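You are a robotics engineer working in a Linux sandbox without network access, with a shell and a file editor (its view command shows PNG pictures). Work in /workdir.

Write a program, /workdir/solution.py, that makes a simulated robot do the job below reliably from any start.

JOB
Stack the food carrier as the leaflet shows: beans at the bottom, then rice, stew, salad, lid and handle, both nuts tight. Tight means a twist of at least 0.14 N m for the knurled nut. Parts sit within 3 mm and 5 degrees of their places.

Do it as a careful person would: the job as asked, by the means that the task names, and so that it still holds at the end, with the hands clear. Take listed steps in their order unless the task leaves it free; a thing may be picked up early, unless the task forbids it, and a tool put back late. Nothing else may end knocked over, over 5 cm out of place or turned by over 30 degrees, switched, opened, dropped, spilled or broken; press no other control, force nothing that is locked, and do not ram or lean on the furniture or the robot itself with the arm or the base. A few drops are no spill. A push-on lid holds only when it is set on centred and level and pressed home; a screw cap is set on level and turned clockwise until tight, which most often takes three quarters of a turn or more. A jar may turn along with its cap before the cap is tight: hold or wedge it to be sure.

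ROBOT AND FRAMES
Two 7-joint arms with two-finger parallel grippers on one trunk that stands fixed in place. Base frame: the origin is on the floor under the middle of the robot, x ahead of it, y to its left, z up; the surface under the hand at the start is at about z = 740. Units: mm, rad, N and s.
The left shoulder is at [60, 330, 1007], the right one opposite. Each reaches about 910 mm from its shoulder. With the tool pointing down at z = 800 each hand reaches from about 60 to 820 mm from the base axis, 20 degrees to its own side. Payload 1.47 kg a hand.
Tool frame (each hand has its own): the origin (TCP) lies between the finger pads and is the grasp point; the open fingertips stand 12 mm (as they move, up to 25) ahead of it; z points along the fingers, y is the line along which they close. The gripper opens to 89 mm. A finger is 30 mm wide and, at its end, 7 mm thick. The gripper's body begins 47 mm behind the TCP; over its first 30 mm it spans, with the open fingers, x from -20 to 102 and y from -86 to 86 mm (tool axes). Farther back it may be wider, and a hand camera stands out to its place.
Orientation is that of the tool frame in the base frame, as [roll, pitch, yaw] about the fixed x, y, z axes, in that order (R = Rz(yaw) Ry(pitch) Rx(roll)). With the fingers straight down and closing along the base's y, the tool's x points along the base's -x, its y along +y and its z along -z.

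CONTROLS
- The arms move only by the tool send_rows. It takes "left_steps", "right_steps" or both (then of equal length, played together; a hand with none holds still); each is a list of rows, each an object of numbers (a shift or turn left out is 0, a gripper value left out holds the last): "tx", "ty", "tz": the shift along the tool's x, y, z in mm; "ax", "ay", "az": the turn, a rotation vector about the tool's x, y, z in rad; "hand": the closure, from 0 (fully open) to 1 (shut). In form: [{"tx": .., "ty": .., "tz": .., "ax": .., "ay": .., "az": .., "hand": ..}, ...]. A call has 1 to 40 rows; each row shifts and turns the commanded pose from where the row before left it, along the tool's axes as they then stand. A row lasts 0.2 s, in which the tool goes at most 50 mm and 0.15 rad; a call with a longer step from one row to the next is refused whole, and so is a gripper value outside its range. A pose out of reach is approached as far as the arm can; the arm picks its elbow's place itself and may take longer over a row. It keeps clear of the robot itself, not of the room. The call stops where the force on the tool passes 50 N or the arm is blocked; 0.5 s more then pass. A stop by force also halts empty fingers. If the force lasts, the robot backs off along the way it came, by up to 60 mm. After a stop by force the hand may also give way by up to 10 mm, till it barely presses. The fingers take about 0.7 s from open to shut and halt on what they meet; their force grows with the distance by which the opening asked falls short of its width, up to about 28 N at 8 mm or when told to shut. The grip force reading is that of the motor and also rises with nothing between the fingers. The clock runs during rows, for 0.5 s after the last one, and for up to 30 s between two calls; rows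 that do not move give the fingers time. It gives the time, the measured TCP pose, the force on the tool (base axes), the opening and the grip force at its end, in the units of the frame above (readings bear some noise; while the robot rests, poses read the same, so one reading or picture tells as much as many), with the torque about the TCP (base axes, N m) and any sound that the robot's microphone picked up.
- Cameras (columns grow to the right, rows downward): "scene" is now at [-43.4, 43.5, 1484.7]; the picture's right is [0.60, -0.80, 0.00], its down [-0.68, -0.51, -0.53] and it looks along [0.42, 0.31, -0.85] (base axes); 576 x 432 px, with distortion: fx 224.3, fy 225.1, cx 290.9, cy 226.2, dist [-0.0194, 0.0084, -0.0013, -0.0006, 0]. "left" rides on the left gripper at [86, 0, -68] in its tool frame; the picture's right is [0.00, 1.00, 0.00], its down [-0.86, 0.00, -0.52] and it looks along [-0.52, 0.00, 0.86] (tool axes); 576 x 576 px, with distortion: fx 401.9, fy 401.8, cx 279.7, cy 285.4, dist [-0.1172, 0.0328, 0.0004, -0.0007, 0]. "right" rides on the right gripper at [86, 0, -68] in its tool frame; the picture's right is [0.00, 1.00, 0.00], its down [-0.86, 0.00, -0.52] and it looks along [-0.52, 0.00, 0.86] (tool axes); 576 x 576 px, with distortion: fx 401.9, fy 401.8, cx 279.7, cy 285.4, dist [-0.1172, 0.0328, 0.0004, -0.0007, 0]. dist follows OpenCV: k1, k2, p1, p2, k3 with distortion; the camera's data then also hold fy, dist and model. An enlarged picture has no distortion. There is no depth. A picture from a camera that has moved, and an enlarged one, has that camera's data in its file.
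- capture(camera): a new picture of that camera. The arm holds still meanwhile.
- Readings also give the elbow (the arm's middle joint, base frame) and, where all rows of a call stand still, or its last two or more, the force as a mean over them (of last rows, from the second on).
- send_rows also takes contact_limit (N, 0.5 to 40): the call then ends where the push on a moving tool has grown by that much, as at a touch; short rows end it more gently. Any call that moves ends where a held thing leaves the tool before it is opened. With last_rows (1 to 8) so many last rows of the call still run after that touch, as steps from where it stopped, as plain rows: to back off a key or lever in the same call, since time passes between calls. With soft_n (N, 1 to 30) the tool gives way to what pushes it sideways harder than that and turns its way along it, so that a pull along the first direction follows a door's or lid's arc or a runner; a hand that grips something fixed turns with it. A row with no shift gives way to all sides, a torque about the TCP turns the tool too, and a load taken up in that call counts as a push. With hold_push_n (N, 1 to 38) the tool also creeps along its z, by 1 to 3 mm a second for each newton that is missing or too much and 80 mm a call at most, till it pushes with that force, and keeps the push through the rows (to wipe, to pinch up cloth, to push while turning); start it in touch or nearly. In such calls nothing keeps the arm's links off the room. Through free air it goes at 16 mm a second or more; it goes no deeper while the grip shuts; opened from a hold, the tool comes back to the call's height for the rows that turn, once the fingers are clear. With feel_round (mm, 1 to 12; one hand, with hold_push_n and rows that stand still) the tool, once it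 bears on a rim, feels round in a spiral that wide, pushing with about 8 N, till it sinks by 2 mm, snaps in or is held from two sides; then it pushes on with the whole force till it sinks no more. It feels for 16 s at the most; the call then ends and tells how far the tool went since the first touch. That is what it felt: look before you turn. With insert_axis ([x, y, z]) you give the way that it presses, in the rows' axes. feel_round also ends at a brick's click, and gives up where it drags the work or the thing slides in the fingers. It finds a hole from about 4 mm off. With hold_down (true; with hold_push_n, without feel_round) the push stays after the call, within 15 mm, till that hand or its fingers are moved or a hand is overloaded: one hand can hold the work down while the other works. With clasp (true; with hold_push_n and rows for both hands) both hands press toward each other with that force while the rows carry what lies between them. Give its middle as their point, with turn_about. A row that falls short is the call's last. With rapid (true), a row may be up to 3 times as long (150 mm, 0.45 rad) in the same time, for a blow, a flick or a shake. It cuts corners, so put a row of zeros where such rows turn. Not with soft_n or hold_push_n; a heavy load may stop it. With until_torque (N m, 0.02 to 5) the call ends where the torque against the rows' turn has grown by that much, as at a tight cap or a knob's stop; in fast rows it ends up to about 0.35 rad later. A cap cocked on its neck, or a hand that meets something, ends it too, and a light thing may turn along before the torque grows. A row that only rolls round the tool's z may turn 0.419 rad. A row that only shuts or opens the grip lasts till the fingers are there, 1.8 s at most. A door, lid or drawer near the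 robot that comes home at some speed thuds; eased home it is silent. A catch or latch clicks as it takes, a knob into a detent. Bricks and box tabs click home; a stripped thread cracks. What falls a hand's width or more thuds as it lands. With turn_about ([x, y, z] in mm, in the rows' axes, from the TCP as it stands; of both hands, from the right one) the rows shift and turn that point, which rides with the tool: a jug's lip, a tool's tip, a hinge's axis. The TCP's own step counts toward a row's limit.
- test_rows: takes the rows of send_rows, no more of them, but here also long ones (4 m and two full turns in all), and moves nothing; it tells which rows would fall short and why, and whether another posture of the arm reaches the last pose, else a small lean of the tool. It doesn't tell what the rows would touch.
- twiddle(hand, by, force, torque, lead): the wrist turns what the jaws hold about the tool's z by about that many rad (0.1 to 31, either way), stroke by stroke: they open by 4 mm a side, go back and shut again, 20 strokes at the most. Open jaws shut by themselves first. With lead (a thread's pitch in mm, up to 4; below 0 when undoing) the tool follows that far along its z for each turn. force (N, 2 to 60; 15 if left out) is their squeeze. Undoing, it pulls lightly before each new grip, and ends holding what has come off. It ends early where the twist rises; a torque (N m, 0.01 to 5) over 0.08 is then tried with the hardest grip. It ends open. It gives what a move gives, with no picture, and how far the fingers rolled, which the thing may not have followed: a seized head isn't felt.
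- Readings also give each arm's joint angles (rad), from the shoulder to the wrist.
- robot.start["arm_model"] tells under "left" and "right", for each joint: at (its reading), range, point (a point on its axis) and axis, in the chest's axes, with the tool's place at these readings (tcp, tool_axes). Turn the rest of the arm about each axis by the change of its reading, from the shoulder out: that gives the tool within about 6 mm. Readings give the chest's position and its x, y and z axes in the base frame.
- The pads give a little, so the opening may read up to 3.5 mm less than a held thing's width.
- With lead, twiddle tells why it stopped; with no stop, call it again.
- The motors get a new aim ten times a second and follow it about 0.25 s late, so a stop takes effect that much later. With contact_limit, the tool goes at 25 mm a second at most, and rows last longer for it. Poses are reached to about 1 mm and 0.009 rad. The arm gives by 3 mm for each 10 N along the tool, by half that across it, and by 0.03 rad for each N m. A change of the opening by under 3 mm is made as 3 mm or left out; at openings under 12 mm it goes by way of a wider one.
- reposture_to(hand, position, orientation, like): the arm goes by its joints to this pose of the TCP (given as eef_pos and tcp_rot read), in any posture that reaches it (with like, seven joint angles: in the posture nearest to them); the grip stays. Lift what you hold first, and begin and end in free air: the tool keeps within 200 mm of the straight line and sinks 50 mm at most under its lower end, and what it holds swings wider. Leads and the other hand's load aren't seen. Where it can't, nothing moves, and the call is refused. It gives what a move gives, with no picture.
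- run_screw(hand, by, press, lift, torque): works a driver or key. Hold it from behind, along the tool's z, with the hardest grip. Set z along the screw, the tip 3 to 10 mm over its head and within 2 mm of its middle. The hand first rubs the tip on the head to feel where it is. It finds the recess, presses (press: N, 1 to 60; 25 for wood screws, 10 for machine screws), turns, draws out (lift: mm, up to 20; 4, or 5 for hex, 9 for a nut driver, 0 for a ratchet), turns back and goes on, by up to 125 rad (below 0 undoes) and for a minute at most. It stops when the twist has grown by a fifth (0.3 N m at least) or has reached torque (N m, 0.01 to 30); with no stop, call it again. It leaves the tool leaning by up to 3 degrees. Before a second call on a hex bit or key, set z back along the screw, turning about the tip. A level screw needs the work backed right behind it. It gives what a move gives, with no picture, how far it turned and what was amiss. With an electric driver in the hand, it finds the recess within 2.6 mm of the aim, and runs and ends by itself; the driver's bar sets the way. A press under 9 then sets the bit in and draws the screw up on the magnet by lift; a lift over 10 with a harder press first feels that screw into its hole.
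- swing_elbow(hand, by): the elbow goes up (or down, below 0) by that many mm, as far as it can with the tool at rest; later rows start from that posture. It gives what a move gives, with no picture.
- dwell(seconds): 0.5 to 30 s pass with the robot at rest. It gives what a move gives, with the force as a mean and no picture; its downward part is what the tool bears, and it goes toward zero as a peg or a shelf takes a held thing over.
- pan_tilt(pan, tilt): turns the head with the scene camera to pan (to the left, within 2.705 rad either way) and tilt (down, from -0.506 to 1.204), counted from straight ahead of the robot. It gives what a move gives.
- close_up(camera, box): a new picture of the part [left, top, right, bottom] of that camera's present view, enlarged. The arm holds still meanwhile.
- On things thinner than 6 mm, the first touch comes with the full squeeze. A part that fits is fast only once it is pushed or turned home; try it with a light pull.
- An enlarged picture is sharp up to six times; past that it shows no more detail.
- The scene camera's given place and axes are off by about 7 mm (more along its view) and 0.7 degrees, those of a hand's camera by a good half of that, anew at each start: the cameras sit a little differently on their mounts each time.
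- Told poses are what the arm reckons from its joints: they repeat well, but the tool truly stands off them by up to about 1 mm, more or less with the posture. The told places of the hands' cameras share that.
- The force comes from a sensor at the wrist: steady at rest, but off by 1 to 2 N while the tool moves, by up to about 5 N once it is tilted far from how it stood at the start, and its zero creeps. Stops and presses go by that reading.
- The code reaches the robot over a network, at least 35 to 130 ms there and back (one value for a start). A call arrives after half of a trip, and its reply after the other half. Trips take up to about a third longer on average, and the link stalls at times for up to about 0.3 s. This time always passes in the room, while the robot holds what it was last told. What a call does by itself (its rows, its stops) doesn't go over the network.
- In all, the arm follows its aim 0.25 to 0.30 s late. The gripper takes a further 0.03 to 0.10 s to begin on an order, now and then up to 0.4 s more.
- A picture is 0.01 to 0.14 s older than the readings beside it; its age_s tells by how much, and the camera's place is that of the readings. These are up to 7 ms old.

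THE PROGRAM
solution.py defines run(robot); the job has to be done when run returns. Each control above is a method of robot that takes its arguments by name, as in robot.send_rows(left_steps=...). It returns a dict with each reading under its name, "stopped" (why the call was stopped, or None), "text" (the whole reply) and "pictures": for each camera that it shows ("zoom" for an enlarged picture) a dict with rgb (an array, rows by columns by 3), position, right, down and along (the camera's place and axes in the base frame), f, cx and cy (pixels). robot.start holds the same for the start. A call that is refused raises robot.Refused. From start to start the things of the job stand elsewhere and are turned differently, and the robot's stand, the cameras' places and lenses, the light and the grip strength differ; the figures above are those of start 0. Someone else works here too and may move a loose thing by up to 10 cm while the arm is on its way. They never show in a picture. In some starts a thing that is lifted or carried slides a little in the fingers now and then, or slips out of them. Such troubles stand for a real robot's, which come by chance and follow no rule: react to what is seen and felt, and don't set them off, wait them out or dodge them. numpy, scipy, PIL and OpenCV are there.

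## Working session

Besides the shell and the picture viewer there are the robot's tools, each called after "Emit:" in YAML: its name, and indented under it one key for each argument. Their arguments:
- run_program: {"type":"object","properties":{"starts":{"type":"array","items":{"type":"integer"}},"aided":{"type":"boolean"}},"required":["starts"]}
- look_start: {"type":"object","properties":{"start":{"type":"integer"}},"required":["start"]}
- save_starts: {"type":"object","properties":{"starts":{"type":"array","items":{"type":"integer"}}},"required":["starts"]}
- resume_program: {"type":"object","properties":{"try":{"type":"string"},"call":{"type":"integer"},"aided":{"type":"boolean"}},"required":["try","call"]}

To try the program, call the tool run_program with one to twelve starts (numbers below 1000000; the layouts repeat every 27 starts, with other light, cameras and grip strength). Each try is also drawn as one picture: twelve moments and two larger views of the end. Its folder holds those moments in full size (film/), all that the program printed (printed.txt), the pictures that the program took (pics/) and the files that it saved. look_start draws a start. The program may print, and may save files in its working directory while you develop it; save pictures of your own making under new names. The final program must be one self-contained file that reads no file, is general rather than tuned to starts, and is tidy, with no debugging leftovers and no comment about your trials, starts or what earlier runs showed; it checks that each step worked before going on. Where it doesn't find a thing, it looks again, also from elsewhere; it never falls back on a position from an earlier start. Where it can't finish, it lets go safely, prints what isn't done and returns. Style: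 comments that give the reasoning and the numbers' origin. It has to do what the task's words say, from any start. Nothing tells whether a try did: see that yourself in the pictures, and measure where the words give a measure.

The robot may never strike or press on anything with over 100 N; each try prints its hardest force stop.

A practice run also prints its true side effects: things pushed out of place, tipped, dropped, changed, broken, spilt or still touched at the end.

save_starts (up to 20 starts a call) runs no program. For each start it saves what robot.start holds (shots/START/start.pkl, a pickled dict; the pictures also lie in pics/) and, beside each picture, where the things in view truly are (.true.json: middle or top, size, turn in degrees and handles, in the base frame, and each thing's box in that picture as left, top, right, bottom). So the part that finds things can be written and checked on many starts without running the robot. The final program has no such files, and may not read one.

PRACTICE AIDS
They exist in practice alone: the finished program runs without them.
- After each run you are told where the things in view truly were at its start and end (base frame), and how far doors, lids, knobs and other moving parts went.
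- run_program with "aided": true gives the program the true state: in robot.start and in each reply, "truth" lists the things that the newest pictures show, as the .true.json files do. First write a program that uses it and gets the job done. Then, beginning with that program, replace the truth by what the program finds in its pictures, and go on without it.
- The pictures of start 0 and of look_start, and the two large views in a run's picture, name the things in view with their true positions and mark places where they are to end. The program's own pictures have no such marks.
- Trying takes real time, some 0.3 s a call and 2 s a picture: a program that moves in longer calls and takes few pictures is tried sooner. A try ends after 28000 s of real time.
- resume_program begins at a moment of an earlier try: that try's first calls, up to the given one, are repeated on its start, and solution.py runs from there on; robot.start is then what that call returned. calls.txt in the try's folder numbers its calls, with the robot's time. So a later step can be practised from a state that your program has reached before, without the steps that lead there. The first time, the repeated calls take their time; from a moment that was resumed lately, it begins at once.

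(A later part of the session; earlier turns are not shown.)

```bash
cd /workdir; cat src/p2.py
```

```text
# ---------------------------------------------------------------- pictures
class Mount:
    """Where a hand's camera sits on its tool.

    The told place is off by some mm and tenths of a degree, anew each time;
    `error` is that offset in the camera's axes, found by calibrate().
    """

    def __init__(self):
        self.told, self.error, self.known = [], np.zeros(6), False

    def note(self, tool, camera):
        self.told.append(tool.inverse() @ camera)

    def on_tool(self):
        """The told mount; a mean, as the TCP's readings bear some noise."""
        turns = Rotation.from_matrix([m.R for m in self.told]).mean()
        return Pose(np.median([m.p for m in self.told], axis=0), turns.as_matrix())


class View:
    """One picture of a hand's camera with all that is known about it."""

    def __init__(self, picture, mount, tool, opening):
        self.develop(picture)
        self.mount = mount
        mount.note(tool, self.told)
        # The camera's place is steadier than the TCP's reading.
        self.tool = self.told @ mount.on_tool().inverse()
        self.free[-26:] = 0                       # the gripper's body shows there
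        self.hide(self.tool, finger_shapes(opening, 0.3 if mount.known else 6.0))

    def develop(self, picture):
        self.rgb = picture["rgb"].astype(np.float32)
        self.lens = [picture["f"], picture.get("fy", picture["f"]), picture["cx"], picture["cy"]]
        self.distortion = picture.get("dist", np.zeros(5))
        # In an enlarged picture an edge is some pixels wide; all pixel
        # measures grow with it.  500 px is a little over the plain focal length.
        self.grain = max(1.0, np.sqrt(picture["f"] / 500))
        self.smooth = cv2.GaussianBlur(self.rgb, (0, 0), 0.7 * self.grain)
        axes = np.array([picture["right"], picture["down"], picture["along"]]).T
        self.told = Pose(picture["position"], Rotation.from_matrix(axes).as_matrix())
        self.free, self.covers = np.ones(self.rgb.shape[:2], np.uint8), []

    @property
    def camera(self):
        error = self.mount.error
        return self.told @ Pose(error[:3], turn(error[3:]))

    def project(self, points):
        seen = self.camera.local(points)
        depth = np.maximum(seen[..., 2], 1.0)
        # Far outside the picture the lens's formula folds back; stay short of it.
        x, y = (np.clip(seen[..., i] / depth, -1.5, 1.5) for i in (0, 1))
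        k1, k2, p1, p2 = self.distortion[:4]
        r2 = x * x + y * y
        gain = 1 + k1 * r2 + k2 * r2 * r2
        fx, fy, cx, cy = self.lens
        return np.stack([fx * (x * gain + 2 * p1 * x * y + p2 * (r2 + 2 * x * x)) + cx,
                         fy * (y * gain + p1 * (r2 + 2 * y * y) + 2 * p2 * x * y) + cy], -1)

    def hide(self, pose, shapes):
        """Leave out the pixels that these convex shapes cover, and a seam round them."""
        self.covers.append((pose, shapes))
        for points in shapes:
            hull = cv2.convexHull(self.project(pose.place(points)).round().astype(np.int32))
            cv2.fillConvexPoly(self.free, hull, 0)
            cv2.polylines(self.free, [hull], True, 0, 3)

    def shows(self, pixels):
        u, v = (np.round(pixels[..., i]).astype(int) for i in (0, 1))
        rows, columns = self.free.shape
        inside = (u >= 3) & (v >= 3) & (u < columns - 3) & (v < rows - 3)
        return inside & (self.free[np.clip(v, 0, rows - 1), np.clip(u, 0, columns - 1)] > 0)

    def sample(self, pixels):
        pixels = pixels.astype(np.float32)
        return cv2.remap(self.smooth, pixels[..., 0], pixels[..., 1], cv2.INTER_LINEAR,
                         borderMode=cv2.BORDER_REPLICATE)

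    def colours(self, points):
        """The colours at those of the points that the picture shows."""
        pixels = self.project(points)
        pixels = pixels[self.shows(pixels)]
        return self.sample(pixels[None])[0] if len(pixels) else np.zeros((0, 3))

    def ray(self, pixel):
        fx, fy, cx, cy = self.lens
        flat = cv2.undistortPoints(np.array([[pixel]], float), np.array(
            [[fx, 0, cx], [0, fy, cy], [0, 0, 1]]), np.array(self.distortion, float))
        return self.camera.R @ np.append(flat.ravel(), 1.0)

    def on_level(self, pixel, z):
        ray, eye = self.ray(pixel), self.camera.p
        return eye + ray * (z - eye[2]) / min(ray[2], -1e-3)


class CloseUp(View):
    """An enlarged part of a view."""

    def __init__(self, picture, whole):
        self.develop(picture)
        self.mount = whole.mount
        for cover in whole.covers:
            self.hide(*cover)


# ---------------------------------------------------------------- edge fitting
FAINTEST_EDGE = 3.0     # grey levels per pixel; the pictures' grain stays below


class Edges:
    """What a picture shows across an outline, within `reach` pixels of it."""

    def __init__(self, view, outline, pose, spread=None, reach=3.0):
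        edges = outline(pose.local(view.camera.p))
        self.view, self.total = view, len(edges)
        edges = edges[view.shows(view.project(pose.place(edges[:, 0])))]
        self.points = pose.place(edges[:, 0])
        self.count = len(edges)
        if not self.count:
            return
        pixels = view.project(self.points)
        along = view.project(self.points + 0.2 * edges[:, 1] @ pose.R.T) - pixels
        along *= view.grain / np.maximum(length(along), 1e-9)[:, None]
        across = along[:, ::-1] * [1, -1]
        # By how many grains each point moves across its edge per mm of shift ...
        self.by_shift = np.stack([((view.project(self.points + 0.2 * axis) - pixels) * across).sum(1)
                                  for axis in np.eye(3)], 1) / (0.2 * view.grain ** 2)
        # ... and so per step of the whole pose.
        self.by_step = self.about(pose.p)
        if spread is not None:
            reach += min(40.0, np.percentile(length(self.by_step @ spread.T), 90) * 2.2)
        reach = np.ceil(reach)
        self.offsets = np.arange(-reach, reach + 0.1, 0.5)
        ladder = np.arange(-reach - 1, reach + 1.1, 0.5)
        across_line = pixels[:, None] + ladder[:, None] * across[:, None]
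        profile = sum(view.sample(across_line + k * along[:, None]) for k in (-1.3, 0, 1.3)) / 3
        slope = length(profile[:, 2:] - profile[:, :-2])
        before, here, after = slope[:, :-2], slope[:, 1:-1], slope[:, 2:]
        peak = (here >= before) & (here > after) & (here > FAINTEST_EDGE)
        # Strong edges count little more than clear ones: a glint is no better.
        self.strength = peak * here / (here + 2 * FAINTEST_EDGE)
        self.exact = self.offsets + 0.25 * (before - after) / np.minimum(
            before - 2 * here + after, -1e-6)

    def about(self, centre):
        return np.hstack([self.by_shift, np.cross(self.points - centre, self.by_shift)])

    def support(self, steps, blur):
        """How well each of these steps would lay the outline on edges."""
        tent = np.clip(1 - abs(self.offsets[:, None] - self.offsets) / (2 * blur), 0, 1)
        near = (self.strength[:, None, :] * tent).max(2)
        near -= near.mean(1, keepdims=True)       # clutter fits everywhere: no merit
        index = np.round((steps @ self.by_step.T - self.offsets[0]) * 2).astype(int)
        return near[np.arange(self.count), np.clip(index, 0, len(self.offsets) - 1)].sum(1)

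    def nearest(self, width):
        """Each point's distance to its likeliest edge, and the weight of that."""
        merit = self.strength * np.exp(-0.5 * (self.offsets / width) ** 2)
        rows, best = np.arange(self.count), merit.argmax(1)
        found = merit[rows, best] > 0.01
        miss = np.where(found, self.exact[rows, best], 0.0)
        return miss, found * self.strength[rows, best] / (1 + (2 * miss / width) ** 2)


class Fit:
    """A fitted pose; `quality` is the share of its visible outline that lies on
    edges, `seen` the share of the outline that is visible."""

    def __init__(self, pose, quality, seen):
        self.pose, self.quality, self.seen = pose, quality, seen

    def good(self, quality=0.55, seen=0.45):
        return self.quality >= quality and self.seen >= seen


# A spread is the doubt about a pose: each of its rows is a step (see
# Pose.nudged) by which the pose may be off, one standard deviation long.
def flat_spread(shift, yaw=0.0, rise=0.0, tilt=0.0):
    """The doubt about a thing that stands about level."""
    return np.diag([shift, shift, rise, tilt, tilt, yaw])


def hinged_spread(pose, hinge, shifts, turns):
    """The doubt about a thing that can slide along a hinge's axes and turn about them."""
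    slides, axes = hinge.R.T * np.c_[shifts], hinge.R.T * np.c_[turns]
    return np.block([[slides, 0 * axes], [np.cross(axes, pose.p - hinge.p), axes]])


def fit(views, outline, guess, spread):
    """The pose near `guess` at which the outline lies on the pictures' edges.

    A shrinking random search finds the right edges among their neighbours,
    then least squares settle on them.  Both count in standard deviations.
    """
    def gather(pose, **how):
        every = [Edges(view, outline, pose, **how) for view in views]
        return [e for e in every if e.count], sum(e.total for e in every)

    dice = np.random.default_rng(0)
    pose, gone = guess, np.zeros(6)
    for share in (1.0, 0.35):
        edges, _ = gather(pose, spread=share * spread)
        if not edges:
            return Fit(guess, 0.0, 0.0)
        pull = 0.005 * sum(e.count for e in edges)
        scale = share * max(np.median(length(e.by_step @ spread.T)) for e in edges)
        best = np.zeros((1, 6))
        for narrow in (1.0, 0.4, 0.15):
            steps = dice.normal(size=(1200, 6)) * share * narrow * spread.any(1)
            steps = np.vstack([best, steps + best[np.arange(1200) % len(best)]])
            blur = float(np.clip(0.25 * narrow * scale, 0.75, 3.0))
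            merit = sum(e.support(steps @ spread, blur) for e in edges)
            best = steps[np.argsort(pull * length(steps + gone) ** 2 - merit)[:8]]
        pose, gone = pose.nudged(best[0] @ spread), gone + best[0]
    for width in (2.0, 1.4, 1.0, 1.0):
        edges, total = gather(pose, reach=2 * width + 1)
        if not edges:
            return Fit(guess, 0.0, 0.0)
        miss, weight = np.hstack([e.nearest(width) for e in edges])
        # Neighbouring points err alike, so each counts as 1.5 px, not as its 0.3.
        slopes = np.vstack([e.by_step for e in edges]) @ spread.T / 1.5
        step = np.linalg.solve(slopes.T * weight @ slopes + np.eye(6),
                               slopes.T @ (weight * miss / 1.5) - gone)
        pose, gone = pose.nudged(step @ spread), gone + step
    return Fit(pose, float(np.mean((weight > 0) & (abs(miss) < 1.0))), len(miss) / total)


def best_fit(views, outline, starts, enough=0.8):
    """The best fit from several (guess, spread), tried in turn till one is good enough."""
    best = None
    for guess, spread in starts:
        result = fit(views, outline, guess, spread)
        if best is None or result.quality > best.quality + 0.02:
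            best = result
        if best.quality >= enough:
            break
    return best


def calibrate(mount, views, poses, doubt):
    """Find the camera's mount error together with the parts' places.

    The parts stood still in all the views.  Views with the wrist rolled
    differently pin the offset across the tool; the parts' known sizes and the
    table's height pin the rest.  `doubt` is the share of the error still left.
    """
    names = sorted(poses)
    size, sightings = 6 + 3 * len(names), []
    for view in views:
        for index, name in enumerate(names):
            outline, pose = OUTLINES[kind(name)], poses[name]
            edges = Edges(view, outline, pose)
            if edges.count < 0.5 * edges.total:
                continue
            # Each picture picks its own edges first, lest all settle on wrong ones.
            seen = fit([view], outline, pose, doubt * flat_spread(5.0, 0.02, 4.0, 0.007))
            if not seen.good(0.65):
                continue
            edges = Edges(view, outline, seen.pose)
            miss, weight = edges.nearest(1.0)
            miss -= edges.by_step @ [*(pose.p - seen.pose.p), *turn_vector(pose.R @ seen.pose.R.T)]
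            camera, slopes = view.camera, np.zeros((edges.count, size))
            moved = -edges.about(camera.p)
            slopes[:, :3], slopes[:, 3:6] = moved[:, :3] @ camera.R, moved[:, 3:] @ camera.R
            slopes[:, 6 + 3 * index:9 + 3 * index] = edges.by_step[:, [0, 1, 5]]
            sightings.append((slopes, miss, weight))
    # The task gives the mount as good to about 4 mm and 0.4 degrees.
    pull = (1.5 / np.array([4.0] * 3 + [0.007] * 3 + [30.0, 30.0, 0.3] * len(names))) ** 2
    step = np.zeros(size)
    for tolerance in (10.0, 2.0, 1.0, 0.7):      # px; sightings that disagree fade out
        normal, right = np.diag(pull), -pull * np.append(mount.error, np.zeros(size - 6))
        for slopes, miss, weight in sightings:
            discord = np.average((miss - slopes @ step) ** 2, weights=weight)
            trusted = slopes.T * weight / (1 + discord / tolerance ** 2) ** 2
            normal, right = normal + trusted @ slopes, right + trusted @ miss
        step = np.linalg.solve(normal, right)
    mount.error = mount.error + step[:6]
    for name, (x, y, yaw) in zip(names, step[6:].reshape(-1, 3)):
        poses[name] = poses[name].nudged(np.array([x, y, 0, 0, 0, yaw]))


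# ---------------------------------------------------------------- finding parts
def tint(rgb):
    """Red and blue against green, as logarithms: shade doesn't change them."""
    logs = np.log(np.asarray(rgb, np.float32) + 6)
    return logs[..., [0, 2]] - logs[..., 1:2]


def is_red(rgb):
    return tint(rgb)[..., 0] > 0.5


def is_leafy(rgb):
    return (tint(rgb)[..., 1] < -0.5) & (tint(rgb)[..., 0] < -0.1)


def disc_points(pose, z, inner, outer):
    """Points all over a level ring on a part."""
    return pose.place(np.vstack([arc([0, 0, z], r, 40)[:, 0] for r in np.linspace(inner, outer, 5)]))


def shows_nut(view, pose):
    # A glare pales the nut's red to 0.35; steel stays under 0.1 in any light.
    face = view.colours(disc_points(pose, NUT_TOP, 6, 10))
    return len(face) > 100 and np.mean(tint(face)[:, 0] > 0.2) > 0.75


class Plan:
    """A picture redrawn from straight above, as if all lay `rise` above `base`."""

    STEP = 2.0      # mm per cell

    def __init__(self, view, base, rise):
        self.base, z = base, base + rise
        eye, ahead = view.camera.p, view.camera.R[:, 2]
        height = eye[2] - z
        centre = eye + ahead * height * 0.8
        half = min(450.0, 1.1 * height + 60)
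        axis = np.arange(-half, half, self.STEP)
        x, y = np.meshgrid(centre[0] + axis, centre[1] + axis, indexing="ij")
        self.points = np.stack([x, y, np.full_like(x, z)], -1)
        pixels = view.project(self.points)
        self.valid = cv2.erode(view.shows(pixels).astype(np.uint8), np.ones((3, 3))) > 0
        # Blur the picture by as much as it shrinks, lest thin rims fall between cells.
        shrink = view.lens[0] * self.STEP / height
        blurred = cv2.GaussianBlur(view.rgb, (0, 0), max(0.6, 0.4 * shrink))
        self.rgb = cv2.remap(blurred, *np.moveaxis(pixels.astype(np.float32), -1, 0), cv2.INTER_LINEAR)
        gx, gy = (cv2.Sobel(self.rgb, -1, i, 1 - i, scale=0.125) for i in (0, 1))
        # Edge directions as doubled angles, so that dark to light and light to
        # dark count alike; their length is near 1 for any clear edge.
        xx, yy, xy = (gx * gx).sum(2), (gy * gy).sum(2), (gx * gy).sum(2)
        gain = (self.valid / (xx + yy + 30)).astype(np.float32)
        self.grain = [cv2.GaussianBlur(c * gain, (0, 0), 0.6) for c in (xx - yy, 2 * xy)]

    def match(self, edges, yaw):
        """How well the flat outline, so turned, fits at each cell: up to 1."""
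        points, tangents = (edges[:, i] @ turn_z(yaw).T for i in (0, 1))
        cells = np.round(points[:, :2] / self.STEP).astype(int)
        half = abs(cells).max()
        doubled = 2 * np.arctan2(tangents[:, 1], tangents[:, 0]) + np.pi
        total = 0
        for grain, weight in zip(self.grain, (np.cos(doubled), np.sin(doubled))):
            kernel = np.zeros((2 * half + 1,) * 2, np.float32)
            np.add.at(kernel, tuple((cells + half).T), weight / len(cells))
            total = total + cv2.filter2D(grain, -1, kernel, borderType=cv2.BORDER_CONSTANT)
        return total

    def best_places(self, edges, yaws, least, count):
        """The best few places and turns for an outline, 40 mm apart or more."""
        matches = np.array([self.match(edges, yaw) for yaw in yaws])
        best, places = matches.max(0), []
        while len(places) < count and best.max() > least:
            cell = np.unravel_index(best.argmax(), best.shape)
            yaw = yaws[matches[(slice(None), *cell)].argmax()]
            places.append(standing(self.points[cell], yaw, self.base))
            best[apart(self.points, self.points[cell]) < 40] = 0
        return places


class Finder:
    """Finds the parts that stand on the table, anywhere in a picture."""

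    def __init__(self, views, shoulder):
        # The table fills most of the band that the arm works in.
        band = np.array([shoulder * [1, 1, 0] + r * heading(a) + TABLE * UP
                         for r in range(450, 700, 10) for a in np.arange(-0.5, 0.9, 0.02)])
        colours = np.vstack([view.colours(band) for view in views])
        self.brightness = np.median(colours.mean(1))
        tints = tint(colours)
        self.table = np.median(tints, axis=0)
        for _ in range(3):
            self.table = np.median(tints[length(tints - self.table) < 0.15], axis=0)

    def is_table(self, rgb):
        # Bare steel lies about 0.35 from the table's tint: draw the line halfway.
        return length(tint(rgb) - self.table) < 0.17

    def surroundings(self, view, pose, radius):
        """The share of table round a place, and the table's brightness there."""
        ring = view.colours(disc_points(pose, 0, radius, radius + 25))
        table = self.is_table(ring)
        if not table.any():
            return 0.0, 1.0
        return table.mean(), np.percentile(ring[table].mean(1), 70)

    def contents(self, view, pose):
        """Which pan this is, by its food."""
        food = view.colours(disc_points(pose, 0.5 * (FOOD_TOP + PAN_HEIGHT), 8, 36))
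        around, brightness = self.surroundings(view, pose, 70)
        if len(food) < 60 or around < 0.25:
            return None
        grey = food.mean(1)
        if is_red(food).mean() > 0.5:
            return "stew"
        if is_leafy(food).mean() > 0.5:
            return "salad"
        if np.median(grey) < 0.55 * brightness:
            return "beans"
        # Grains make rice speckled; the dish and the lid are smooth.
        speckle = np.median(abs(np.diff(grey))) / np.median(grey)
        return "rice" if speckle > 0.025 and self.is_table(food).mean() < 0.3 else None

    def is_what_it_seems(self, view, name, pose):
        """Whether the colours inside a fitted outline are that part's."""
        if name in PANS:
            return self.contents(view, pose) == name
        around, brightness = self.surroundings(view, standing(pose.p, z=pose.p[2]),
                                               18 if name == "nut" else 66)
        if name == "nut":
            return around > 0.4 and shows_nut(view, pose)
        if name == "handle":
            dark = view.colours(pose.place(line([-30, 0, BAR_Z], [30, 0, BAR_Z], 30)[:, 0]))
            if has_fallen(pose):      # its strap is then seen edge on
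                return len(dark) > 20 and around > 0.25 and self.is_table(dark).mean() < 0.5 \
                    and np.median(dark) < 0.7 * brightness
            light = view.colours(pose.place(np.vstack(
                [line([s * 45, 0, STRAP_TOP], [s * 64, 0, STRAP_TOP], 15)[:, 0] for s in (1, -1)])))
        else:
            dark = view.colours(disc_points(pose, KNOB_TOP if name == "lid" else DISH_FLOOR, 3, 14))
            light = view.colours(disc_points(pose, LID_EDGE, 38, 48))
        if min(len(dark), len(light)) < 10 or around < 0.25 or self.is_table(light).mean() > 0.5:
            return False
        black_middle = np.median(dark) < 0.7 * np.median(light)
        if name == "frame":
            return not black_middle and np.median(light) > 0.55 * brightness
        return black_middle and not is_red(light).any()

    def confirms(self, view, name, result):
        """Whether a fit shows that part.  Rims look alike: unless nearly all of
        the outline lies on edges, the colours have to agree as well."""
        return result.good(0.75, 0.25) or (
            result.good(0.52, 0.25) and self.is_what_it_seems(view, name, result.pose))

    def turned(self, view, outline, pose):
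        """A round part's pose, turned to where its ears show best."""
        def merit(yaw):
            edges = Edges(view, outline, standing(pose.p, yaw, pose.p[2]))
            return edges.nearest(2.0)[1].sum() if edges.count else 0.0
        return standing(pose.p, max(np.arange(0, np.pi, 0.05), key=merit), pose.p[2])

    def guesses(self, view, wanted, base):
        """Rough places of things that might be the wanted parts."""
        # Until the mount is known the height is doubtful too.
        rise = 0.5 if view.mount.known else 4.0
        centred = flat_spread(3.0, rise=rise)
        if wanted & set(PANS):
            ring = arc([0, 0, 0], RIM_OUT - 1, 120)
            for pose in Plan(view, base, PAN_HEIGHT).best_places(ring, [0.0], 0.2, 7):
                name = self.contents(view, pose)
                if name in wanted:
                    pose = fit([view], lambda eye: rim(PAN_HEIGHT, eye), pose, centred).pose
                    yield name, self.turned(view, pan_outline, pose)
        if wanted & {"frame", "lid", "handle"}:
            plan = Plan(view, base, LID_EDGE)
            for pose in plan.best_places(arc([0, 0, 0], RIM_OUT + 0.7, 120), [0.0], 0.2, 7):
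                if "lid" in wanted and self.is_what_it_seems(view, "lid", pose):
                    yield "lid", pose
                elif "frame" in wanted and self.is_what_it_seems(view, "frame", pose):
                    pose = fit([view], lambda eye: rim(DISH_RIM, eye), pose, centred).pose
                    yield "frame", self.turned(view, dish_outline, pose)
            if "handle" in wanted:
                fallen = posed_outline(posts_and_bar, ON_ITS_SIDE, 400 * UP)
                upright = plan.best_places(STRAP, np.arange(0, np.pi, 0.07), 0.25, 5)
                lying = plan.best_places(fallen, np.arange(0, 2 * np.pi, 0.08), 0.25, 6)
                for pose in upright + [pose @ ON_ITS_SIDE for pose in lying]:
                    if self.is_what_it_seems(view, "handle", pose):
                        yield "handle", pose
        if "nut" in wanted:
            red = (is_red(view.smooth) & (view.free > 0)).astype(np.uint8)
            _, _, stats, middles = cv2.connectedComponentsWithStats(red)
            for area, middle in zip(stats[1:, cv2.CC_STAT_AREA], middles[1:]):
                place = view.on_level(middle, base + 0.6 * NUT_TOP)
                radius = view.lens[0] * NUT_RADIUS / max(view.camera.local(place)[2], 1.0)
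                if 0.55 < area / (np.pi * radius ** 2) < 1.8:
                    yield "nut", standing(place, z=base)

    def find(self, view, wanted, base=TABLE):
        """The wanted kinds of parts that the picture shows, as (kind, Fit)."""
        found = []
        for name, pose in self.guesses(view, set(wanted), base):
            rise = 0.0 if view.mount.known else 4.0
            spread = flat_spread(2.5, 0.0 if name in ("lid", "nut") else 0.04, rise)
            result = fit([view], OUTLINES[name], pose, spread)
            if result.good(0.65) and self.is_what_it_seems(view, name, result.pose):
                result.pose = result.pose.at_height(pose.p[2] if has_fallen(pose) else base)
                found.append((name, result))
        return found

    def leaflet(self, views, frame):
        """The middle of the leaflet's foot, its x pointing behind it; or None.

        It only has to be kept clear of, so a few mm will do: a random search
        for the pose with paper just inside its edges and table just outside.
        """
        def seam(inset):
            up = LEAFLET_RIDGE / length(LEAFLET_RIDGE)
            side = np.array([0, LEAFLET_SIDE - inset, 0])
            return np.vstack([line(inset * up - side, inset * up + side, 12)[:, 0]] + [
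                line(s * side, s * side + 150 * up, 4)[:, 0] for s in (1, -1)])

        insets = np.array([-45, -20, -6, 6, 20, 45])
        points, signs = np.vstack([seam(inset) for inset in insets]), np.repeat(np.sign(insets), 20)
        papers = [view.free * np.where(self.is_table(view.smooth), -1, view.smooth.mean(2)
                                       > 1.3 * self.brightness) for view in views]

        def merits(poses):
            spots = np.array([standing(pose, pose[2]).place(points) for pose in poses])
            total = np.zeros(spots.shape[:2])
            for view, paper in zip(views, papers):
                pixels = view.project(spots)
                u, v = np.moveaxis(np.clip(pixels, 0, len(paper) - 1).astype(int), -1, 0)
                total += view.shows(pixels) * paper[v, u] * signs
            return np.clip(total, -1, 1).mean(1)

        dice, best = np.random.default_rng(0), np.array([[frame.p[0] + 120, frame.p[1], 0.0]])
        for narrow in (1.0, 0.3, 0.1, 0.03):
            poses = best[np.arange(1500) % len(best)] + narrow * dice.normal(size=(1500, 3)) * [90, 130, 0.3]
            best = poses[np.argsort(-merits(poses))[:10]]
        return standing(best[0], best[0, 2]) if merits(best[:1])[0] > 0.45 else None
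```

```bash
cd /workdir; cat src/p3.py
```

```text
# ---------------------------------------------------------------- the arm
ALOFT = TABLE + 380     # there the hand is over 100 mm above the leaflet, the tallest thing


class Trouble(Exception):
    """A step didn't work out, in a way that is worth another attempt."""


class Arm:
    """One arm, moved by poses of its tool.

    The tool's turn is told by its roll, the angle from the arm's outward
    direction to the camera's side, and by its lean away from the shoulder.
    """

    # From the arm's model: the TCP lies 247 mm ahead of the wrist and 76 mm
    # beside it, and the arm stretches to 649 mm.  A straight arm settles slowly.
    WRIST_BACK, WRIST_ASIDE, STRETCH = 247.0, 76.0, 641.0
    WRIST_RADIUS = 70.0   # of its housing
    FOLDED = 380.0        # short of its stretch by more, the arm is in its own way
    # The last joint turns 3.05 rad either way; the elbow's swing uses some of it.
    ROLL = 2.6
    ROW_TURN, ROW_ROLL, ROWS = 0.14, 0.41, 40      # just under the limits of send_rows

    def __init__(self, robot, side):
        self.robot, self.side, self.mount = robot, side, Mount()
        self.mirror = 1 if side == "left" else -1
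        chest = Pose(robot.start["chest position"], np.transpose(robot.start["chest axes"]))
        self.shoulder = chest.place(robot.start["arm_model"][side]["point"][0])
        self.read(robot.start)
        # Rows are steps from the commanded pose, which is never told: `aim` is
        # the estimate of it, and `fixes` counts the readings that it rests on.
        self.aim, self.fixes = self.pose, 1
        self.stuck = False

    def read(self, reply):
        def reading(name):
            return np.array(reply[f"{self.side}_{name}"])
        self.pose = Pose(reading("eef_pos"), Rotation.from_euler("xyz", reading("tcp_rot")).as_matrix())
        self.force, self.moment = reading("force"), reading("moment")
        self.opening = float(reading("grip_width"))
        self.forearm_joint = reading("joint angles")[4]
        self.last_joint = reading("joint angles")[6] * self.mirror
        return reply["stopped"]

    # Geometry.
    def azimuth(self, point):
        return bearing(point - self.shoulder)

    def at(self, azimuth, radius, z):
        return self.shoulder * [1, 1, 0] + radius * heading(azimuth) + z * UP

    def posed(self, point, roll=0.0, lean=0.0):
        azimuth = self.azimuth(point)
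        return Pose(point, turn(-lean * heading(azimuth + np.pi / 2)) @ turn_z(azimuth + roll) @ DOWN)

    def parked(self):
        """A pose high up and close in, out of the other arm's way."""
        roll = np.clip(self.attitude(self.aim)[0], -self.ROLL, self.ROLL)
        return self.posed(self.at(0.1, 280, ALOFT - 20), roll)

    def attitude(self, pose):
        """The tool's roll, and its swing: the turn from straight down, in axes that roll along."""
        axis = np.cross(-UP, pose.R[:, 2])
        swing = axis * pose.tilt / max(length(axis), 1e-9)
        yaw = bearing(turn(-swing) @ pose.R[:, 0])
        return wrap(yaw - self.azimuth(pose.p)), swing @ turn_z(yaw)

    def wrist(self, pose):
        """The middle of the wrist: behind the tool, and beside it toward the shoulder."""
        side = heading(bearing(pose.local(self.shoulder)))
        return pose.place(self.WRIST_ASIDE * side - self.WRIST_BACK * UP)

    def slack(self, pose):
        """By how much the arm could stretch farther at this pose."""
        return self.STRETCH - length(self.wrist(pose) - self.shoulder)

    def can_take(self, pose):
        return 0 <= self.slack(pose) <= self.FOLDED and abs(self.attitude(pose)[0]) <= self.ROLL

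    def drawn_in(self, pose, more=0.0):
        """The pose, brought as much nearer as the arm needs to reach it."""
        inward = -heading(self.azimuth(pose.p))
        while self.slack(pose) < 0 and apart(pose.p, self.shoulder) > 300:
            pose = pose.shifted(2 * inward)
        return pose.shifted(more * inward)

    def between(self, start, end, step):
        """A pose a row, on a straight line.

        The wrist rolls the way that is open to it, and a level load stays level.
        """
        (roll, swing), (end_roll, end_swing) = self.attitude(start), self.attitude(end)
        if length(turn_vector(start.R.T @ self.aim.R)) < 0.1:
            # Half a turn is the same either way round; the joint tells which it is.
            roll = self.last_joint + wrap(roll - self.last_joint)
        yaw = roll + self.azimuth(start.p)
        by = end_roll + self.azimuth(end.p) - yaw
        if abs(wrap(by)) < 0.1 and abs(roll) > self.ROLL:
            by = wrap(by)
        count = int(np.ceil(max(length(end.p - start.p) / step, 1e-3,
                                np.hypot(by, length(end_swing - swing)) / self.ROW_TURN)))
        return [Pose(start.p + share * (end.p - start.p),
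                     turn_z(yaw + share * by) @ turn(swing + share * (end_swing - swing)) @ DOWN)
                for share in np.arange(1, count + 1) / count]

    def through(self, corners, step):
        """A pose a row, from corner to corner."""
        way = []
        for start, end in zip(corners, corners[1:]):
            if length(start.step_to(end)) > 1e-6:
                # A row at rest keeps the lagging arm from cutting the corner.
                way += way[-1:] + self.between(start, end, step)
        return way

    # Motion.
    def rows(self, poses, opening=None):
        rows = []
        for before, after in zip([self.aim] + poses, poses):
            step = before.inverse() @ after
            rows.append(dict(zip(("tx", "ty", "tz", "ax", "ay", "az"),
                                 np.round([*step.p, *turn_vector(step.R)], 6).tolist())))
            if opening is not None:
                rows[-1]["hand"] = 1 - opening / FULL_OPENING
        return rows

    def follow(self, poses, opening=None, **stops):
        """Go through the poses; True if one of the stops asked for ended the way."""
        for first in range(0, len(poses), self.ROWS):
            some = poses[first:first + self.ROWS]
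            rows = {self.side + "_steps": self.rows(some, opening)}
            stopped = self.read(self.robot.send_rows(**rows, **stops))
            if not stopped:
                self.aim = some[-1]
                continue
            if "row's line" in stopped:
                self.aim = self.nearest_on([self.aim] + some)
            else:
                self.aim, self.fixes = self.pose, 1
            if "asked" not in stopped:
                raise Trouble(stopped.split(";")[0])
            return True
        return False

    def nearest_on(self, way):
        """The pose on this way that is nearest to the tool."""
        weights, best = np.repeat([1.0, 100.0], 3) ** 2, []      # a rad counts as 100 mm
        for before, after in zip(way, way[1:]):
            step, gone = before.step_to(after), before.step_to(self.pose)
            share = np.clip(gone * step @ weights / max(step ** 2 @ weights, 1e-9), 0, 1)
            best.append(((gone - share * step) ** 2 @ weights, before.nudged(share * step)))
        return min(best, key=lambda pair: pair[0])[1]

    def go(self, goal, step=35.0, opening=None):
        self.run(self.between(self.aim, goal, step), opening)

    def run(self, poses, opening=None):
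        """Go through free air, and make sure of arriving."""
        goal = poses[-1]
        # The arm lags by 0.3 s: a row at rest lets it arrive before a picture.
        self.follow(poses + [goal], opening)
        for _ in range(3):
            miss = self.pose.step_to(goal)
            if length(miss[:3]) < 4 and length(miss[3:]) < 0.03:
                return
            self.rest(1.0)
            self.aim, self.fixes = self.pose, 1
            self.follow(self.between(self.aim, goal, 20.0) + [goal])
        self.aim, self.stuck = self.pose, True
        raise Trouble("the arm doesn't get to its aim")

    def unwind(self):
        """Take the usual posture again if the arm is stuck or its wrist has flipped over.

        It can flip where the hand leans into line with the forearm, and that
        uses up the range of the last joint.  The hand swings, so it rises first.
        """
        if abs(self.forearm_joint) < 1.8 and not self.stuck:
            return
        self.follow(self.between(self.aim, self.drawn_in(self.aim.at_height(ALOFT)), 30.0))
        azimuth = self.azimuth(self.pose.p)
        goal = self.posed(self.at(azimuth, 440, ALOFT), lean=0.54)
        if self.pose.p[2] > ALOFT - 130:
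            try:
                self.read(self.robot.reposture_to(
                    hand=self.side, position=goal.p.tolist(),
                    orientation=Rotation.from_matrix(goal.R).as_euler("xyz").tolist(),
                    like=[-azimuth * self.mirror, -0.3, 0, 1.6, 0, 1.0, 0]))      # elbow up, no twist
            except self.robot.Refused as refusal:
                print(f"the arm keeps its posture: {refusal}")
        self.aim, self.fixes, self.stuck = self.pose, 1, False

    def feel(self, goal, step, force):
        """Go gently toward a pose; True if the tool met something."""
        return self.follow(self.between(self.aim, goal, step), contact_limit=force)

    def spin(self, roll, step=ROW_ROLL, **stops):
        """Turn the tool about its own z to this roll."""
        by = self.attitude(self.aim)[0] - roll
        count = int(abs(by) / step) + 1
        poses = [self.aim @ Pose([0, 0, 0], turn_z(by * (row + 1) / count)) for row in range(count)]
        return self.follow(poses + poses[-1:], **stops)

    def grip(self, opening):
        self.follow([self.aim], opening)

    def rest(self, seconds):
        self.read(self.robot.dwell(seconds=seconds))

    def look(self):
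        picture = self.robot.capture(camera=self.side)["pictures"][self.side]
        view = View(picture, self.mount, self.pose, self.opening)
        # The tool stops up to 1 mm off its aim, now here, now there.  Chasing
        # that would double it, so the aim follows the mean of the last few.
        self.pose, self.fixes = view.tool, min(self.fixes + 1, 4)
        self.aim = self.aim.nudged(self.aim.step_to(self.pose) / self.fixes)
        return view

    def close_up(self, view, point):
        """The part of the present view round this point, enlarged four times."""
        half = len(view.rgb) // 8
        u, v = np.clip(view.project(point), half, len(view.rgb) - half).astype(int).tolist()
        reply = self.robot.close_up(camera=self.side, box=[u - half, v - half, u + half, v + half])
        return CloseUp(reply["pictures"]["zoom"], view)
```

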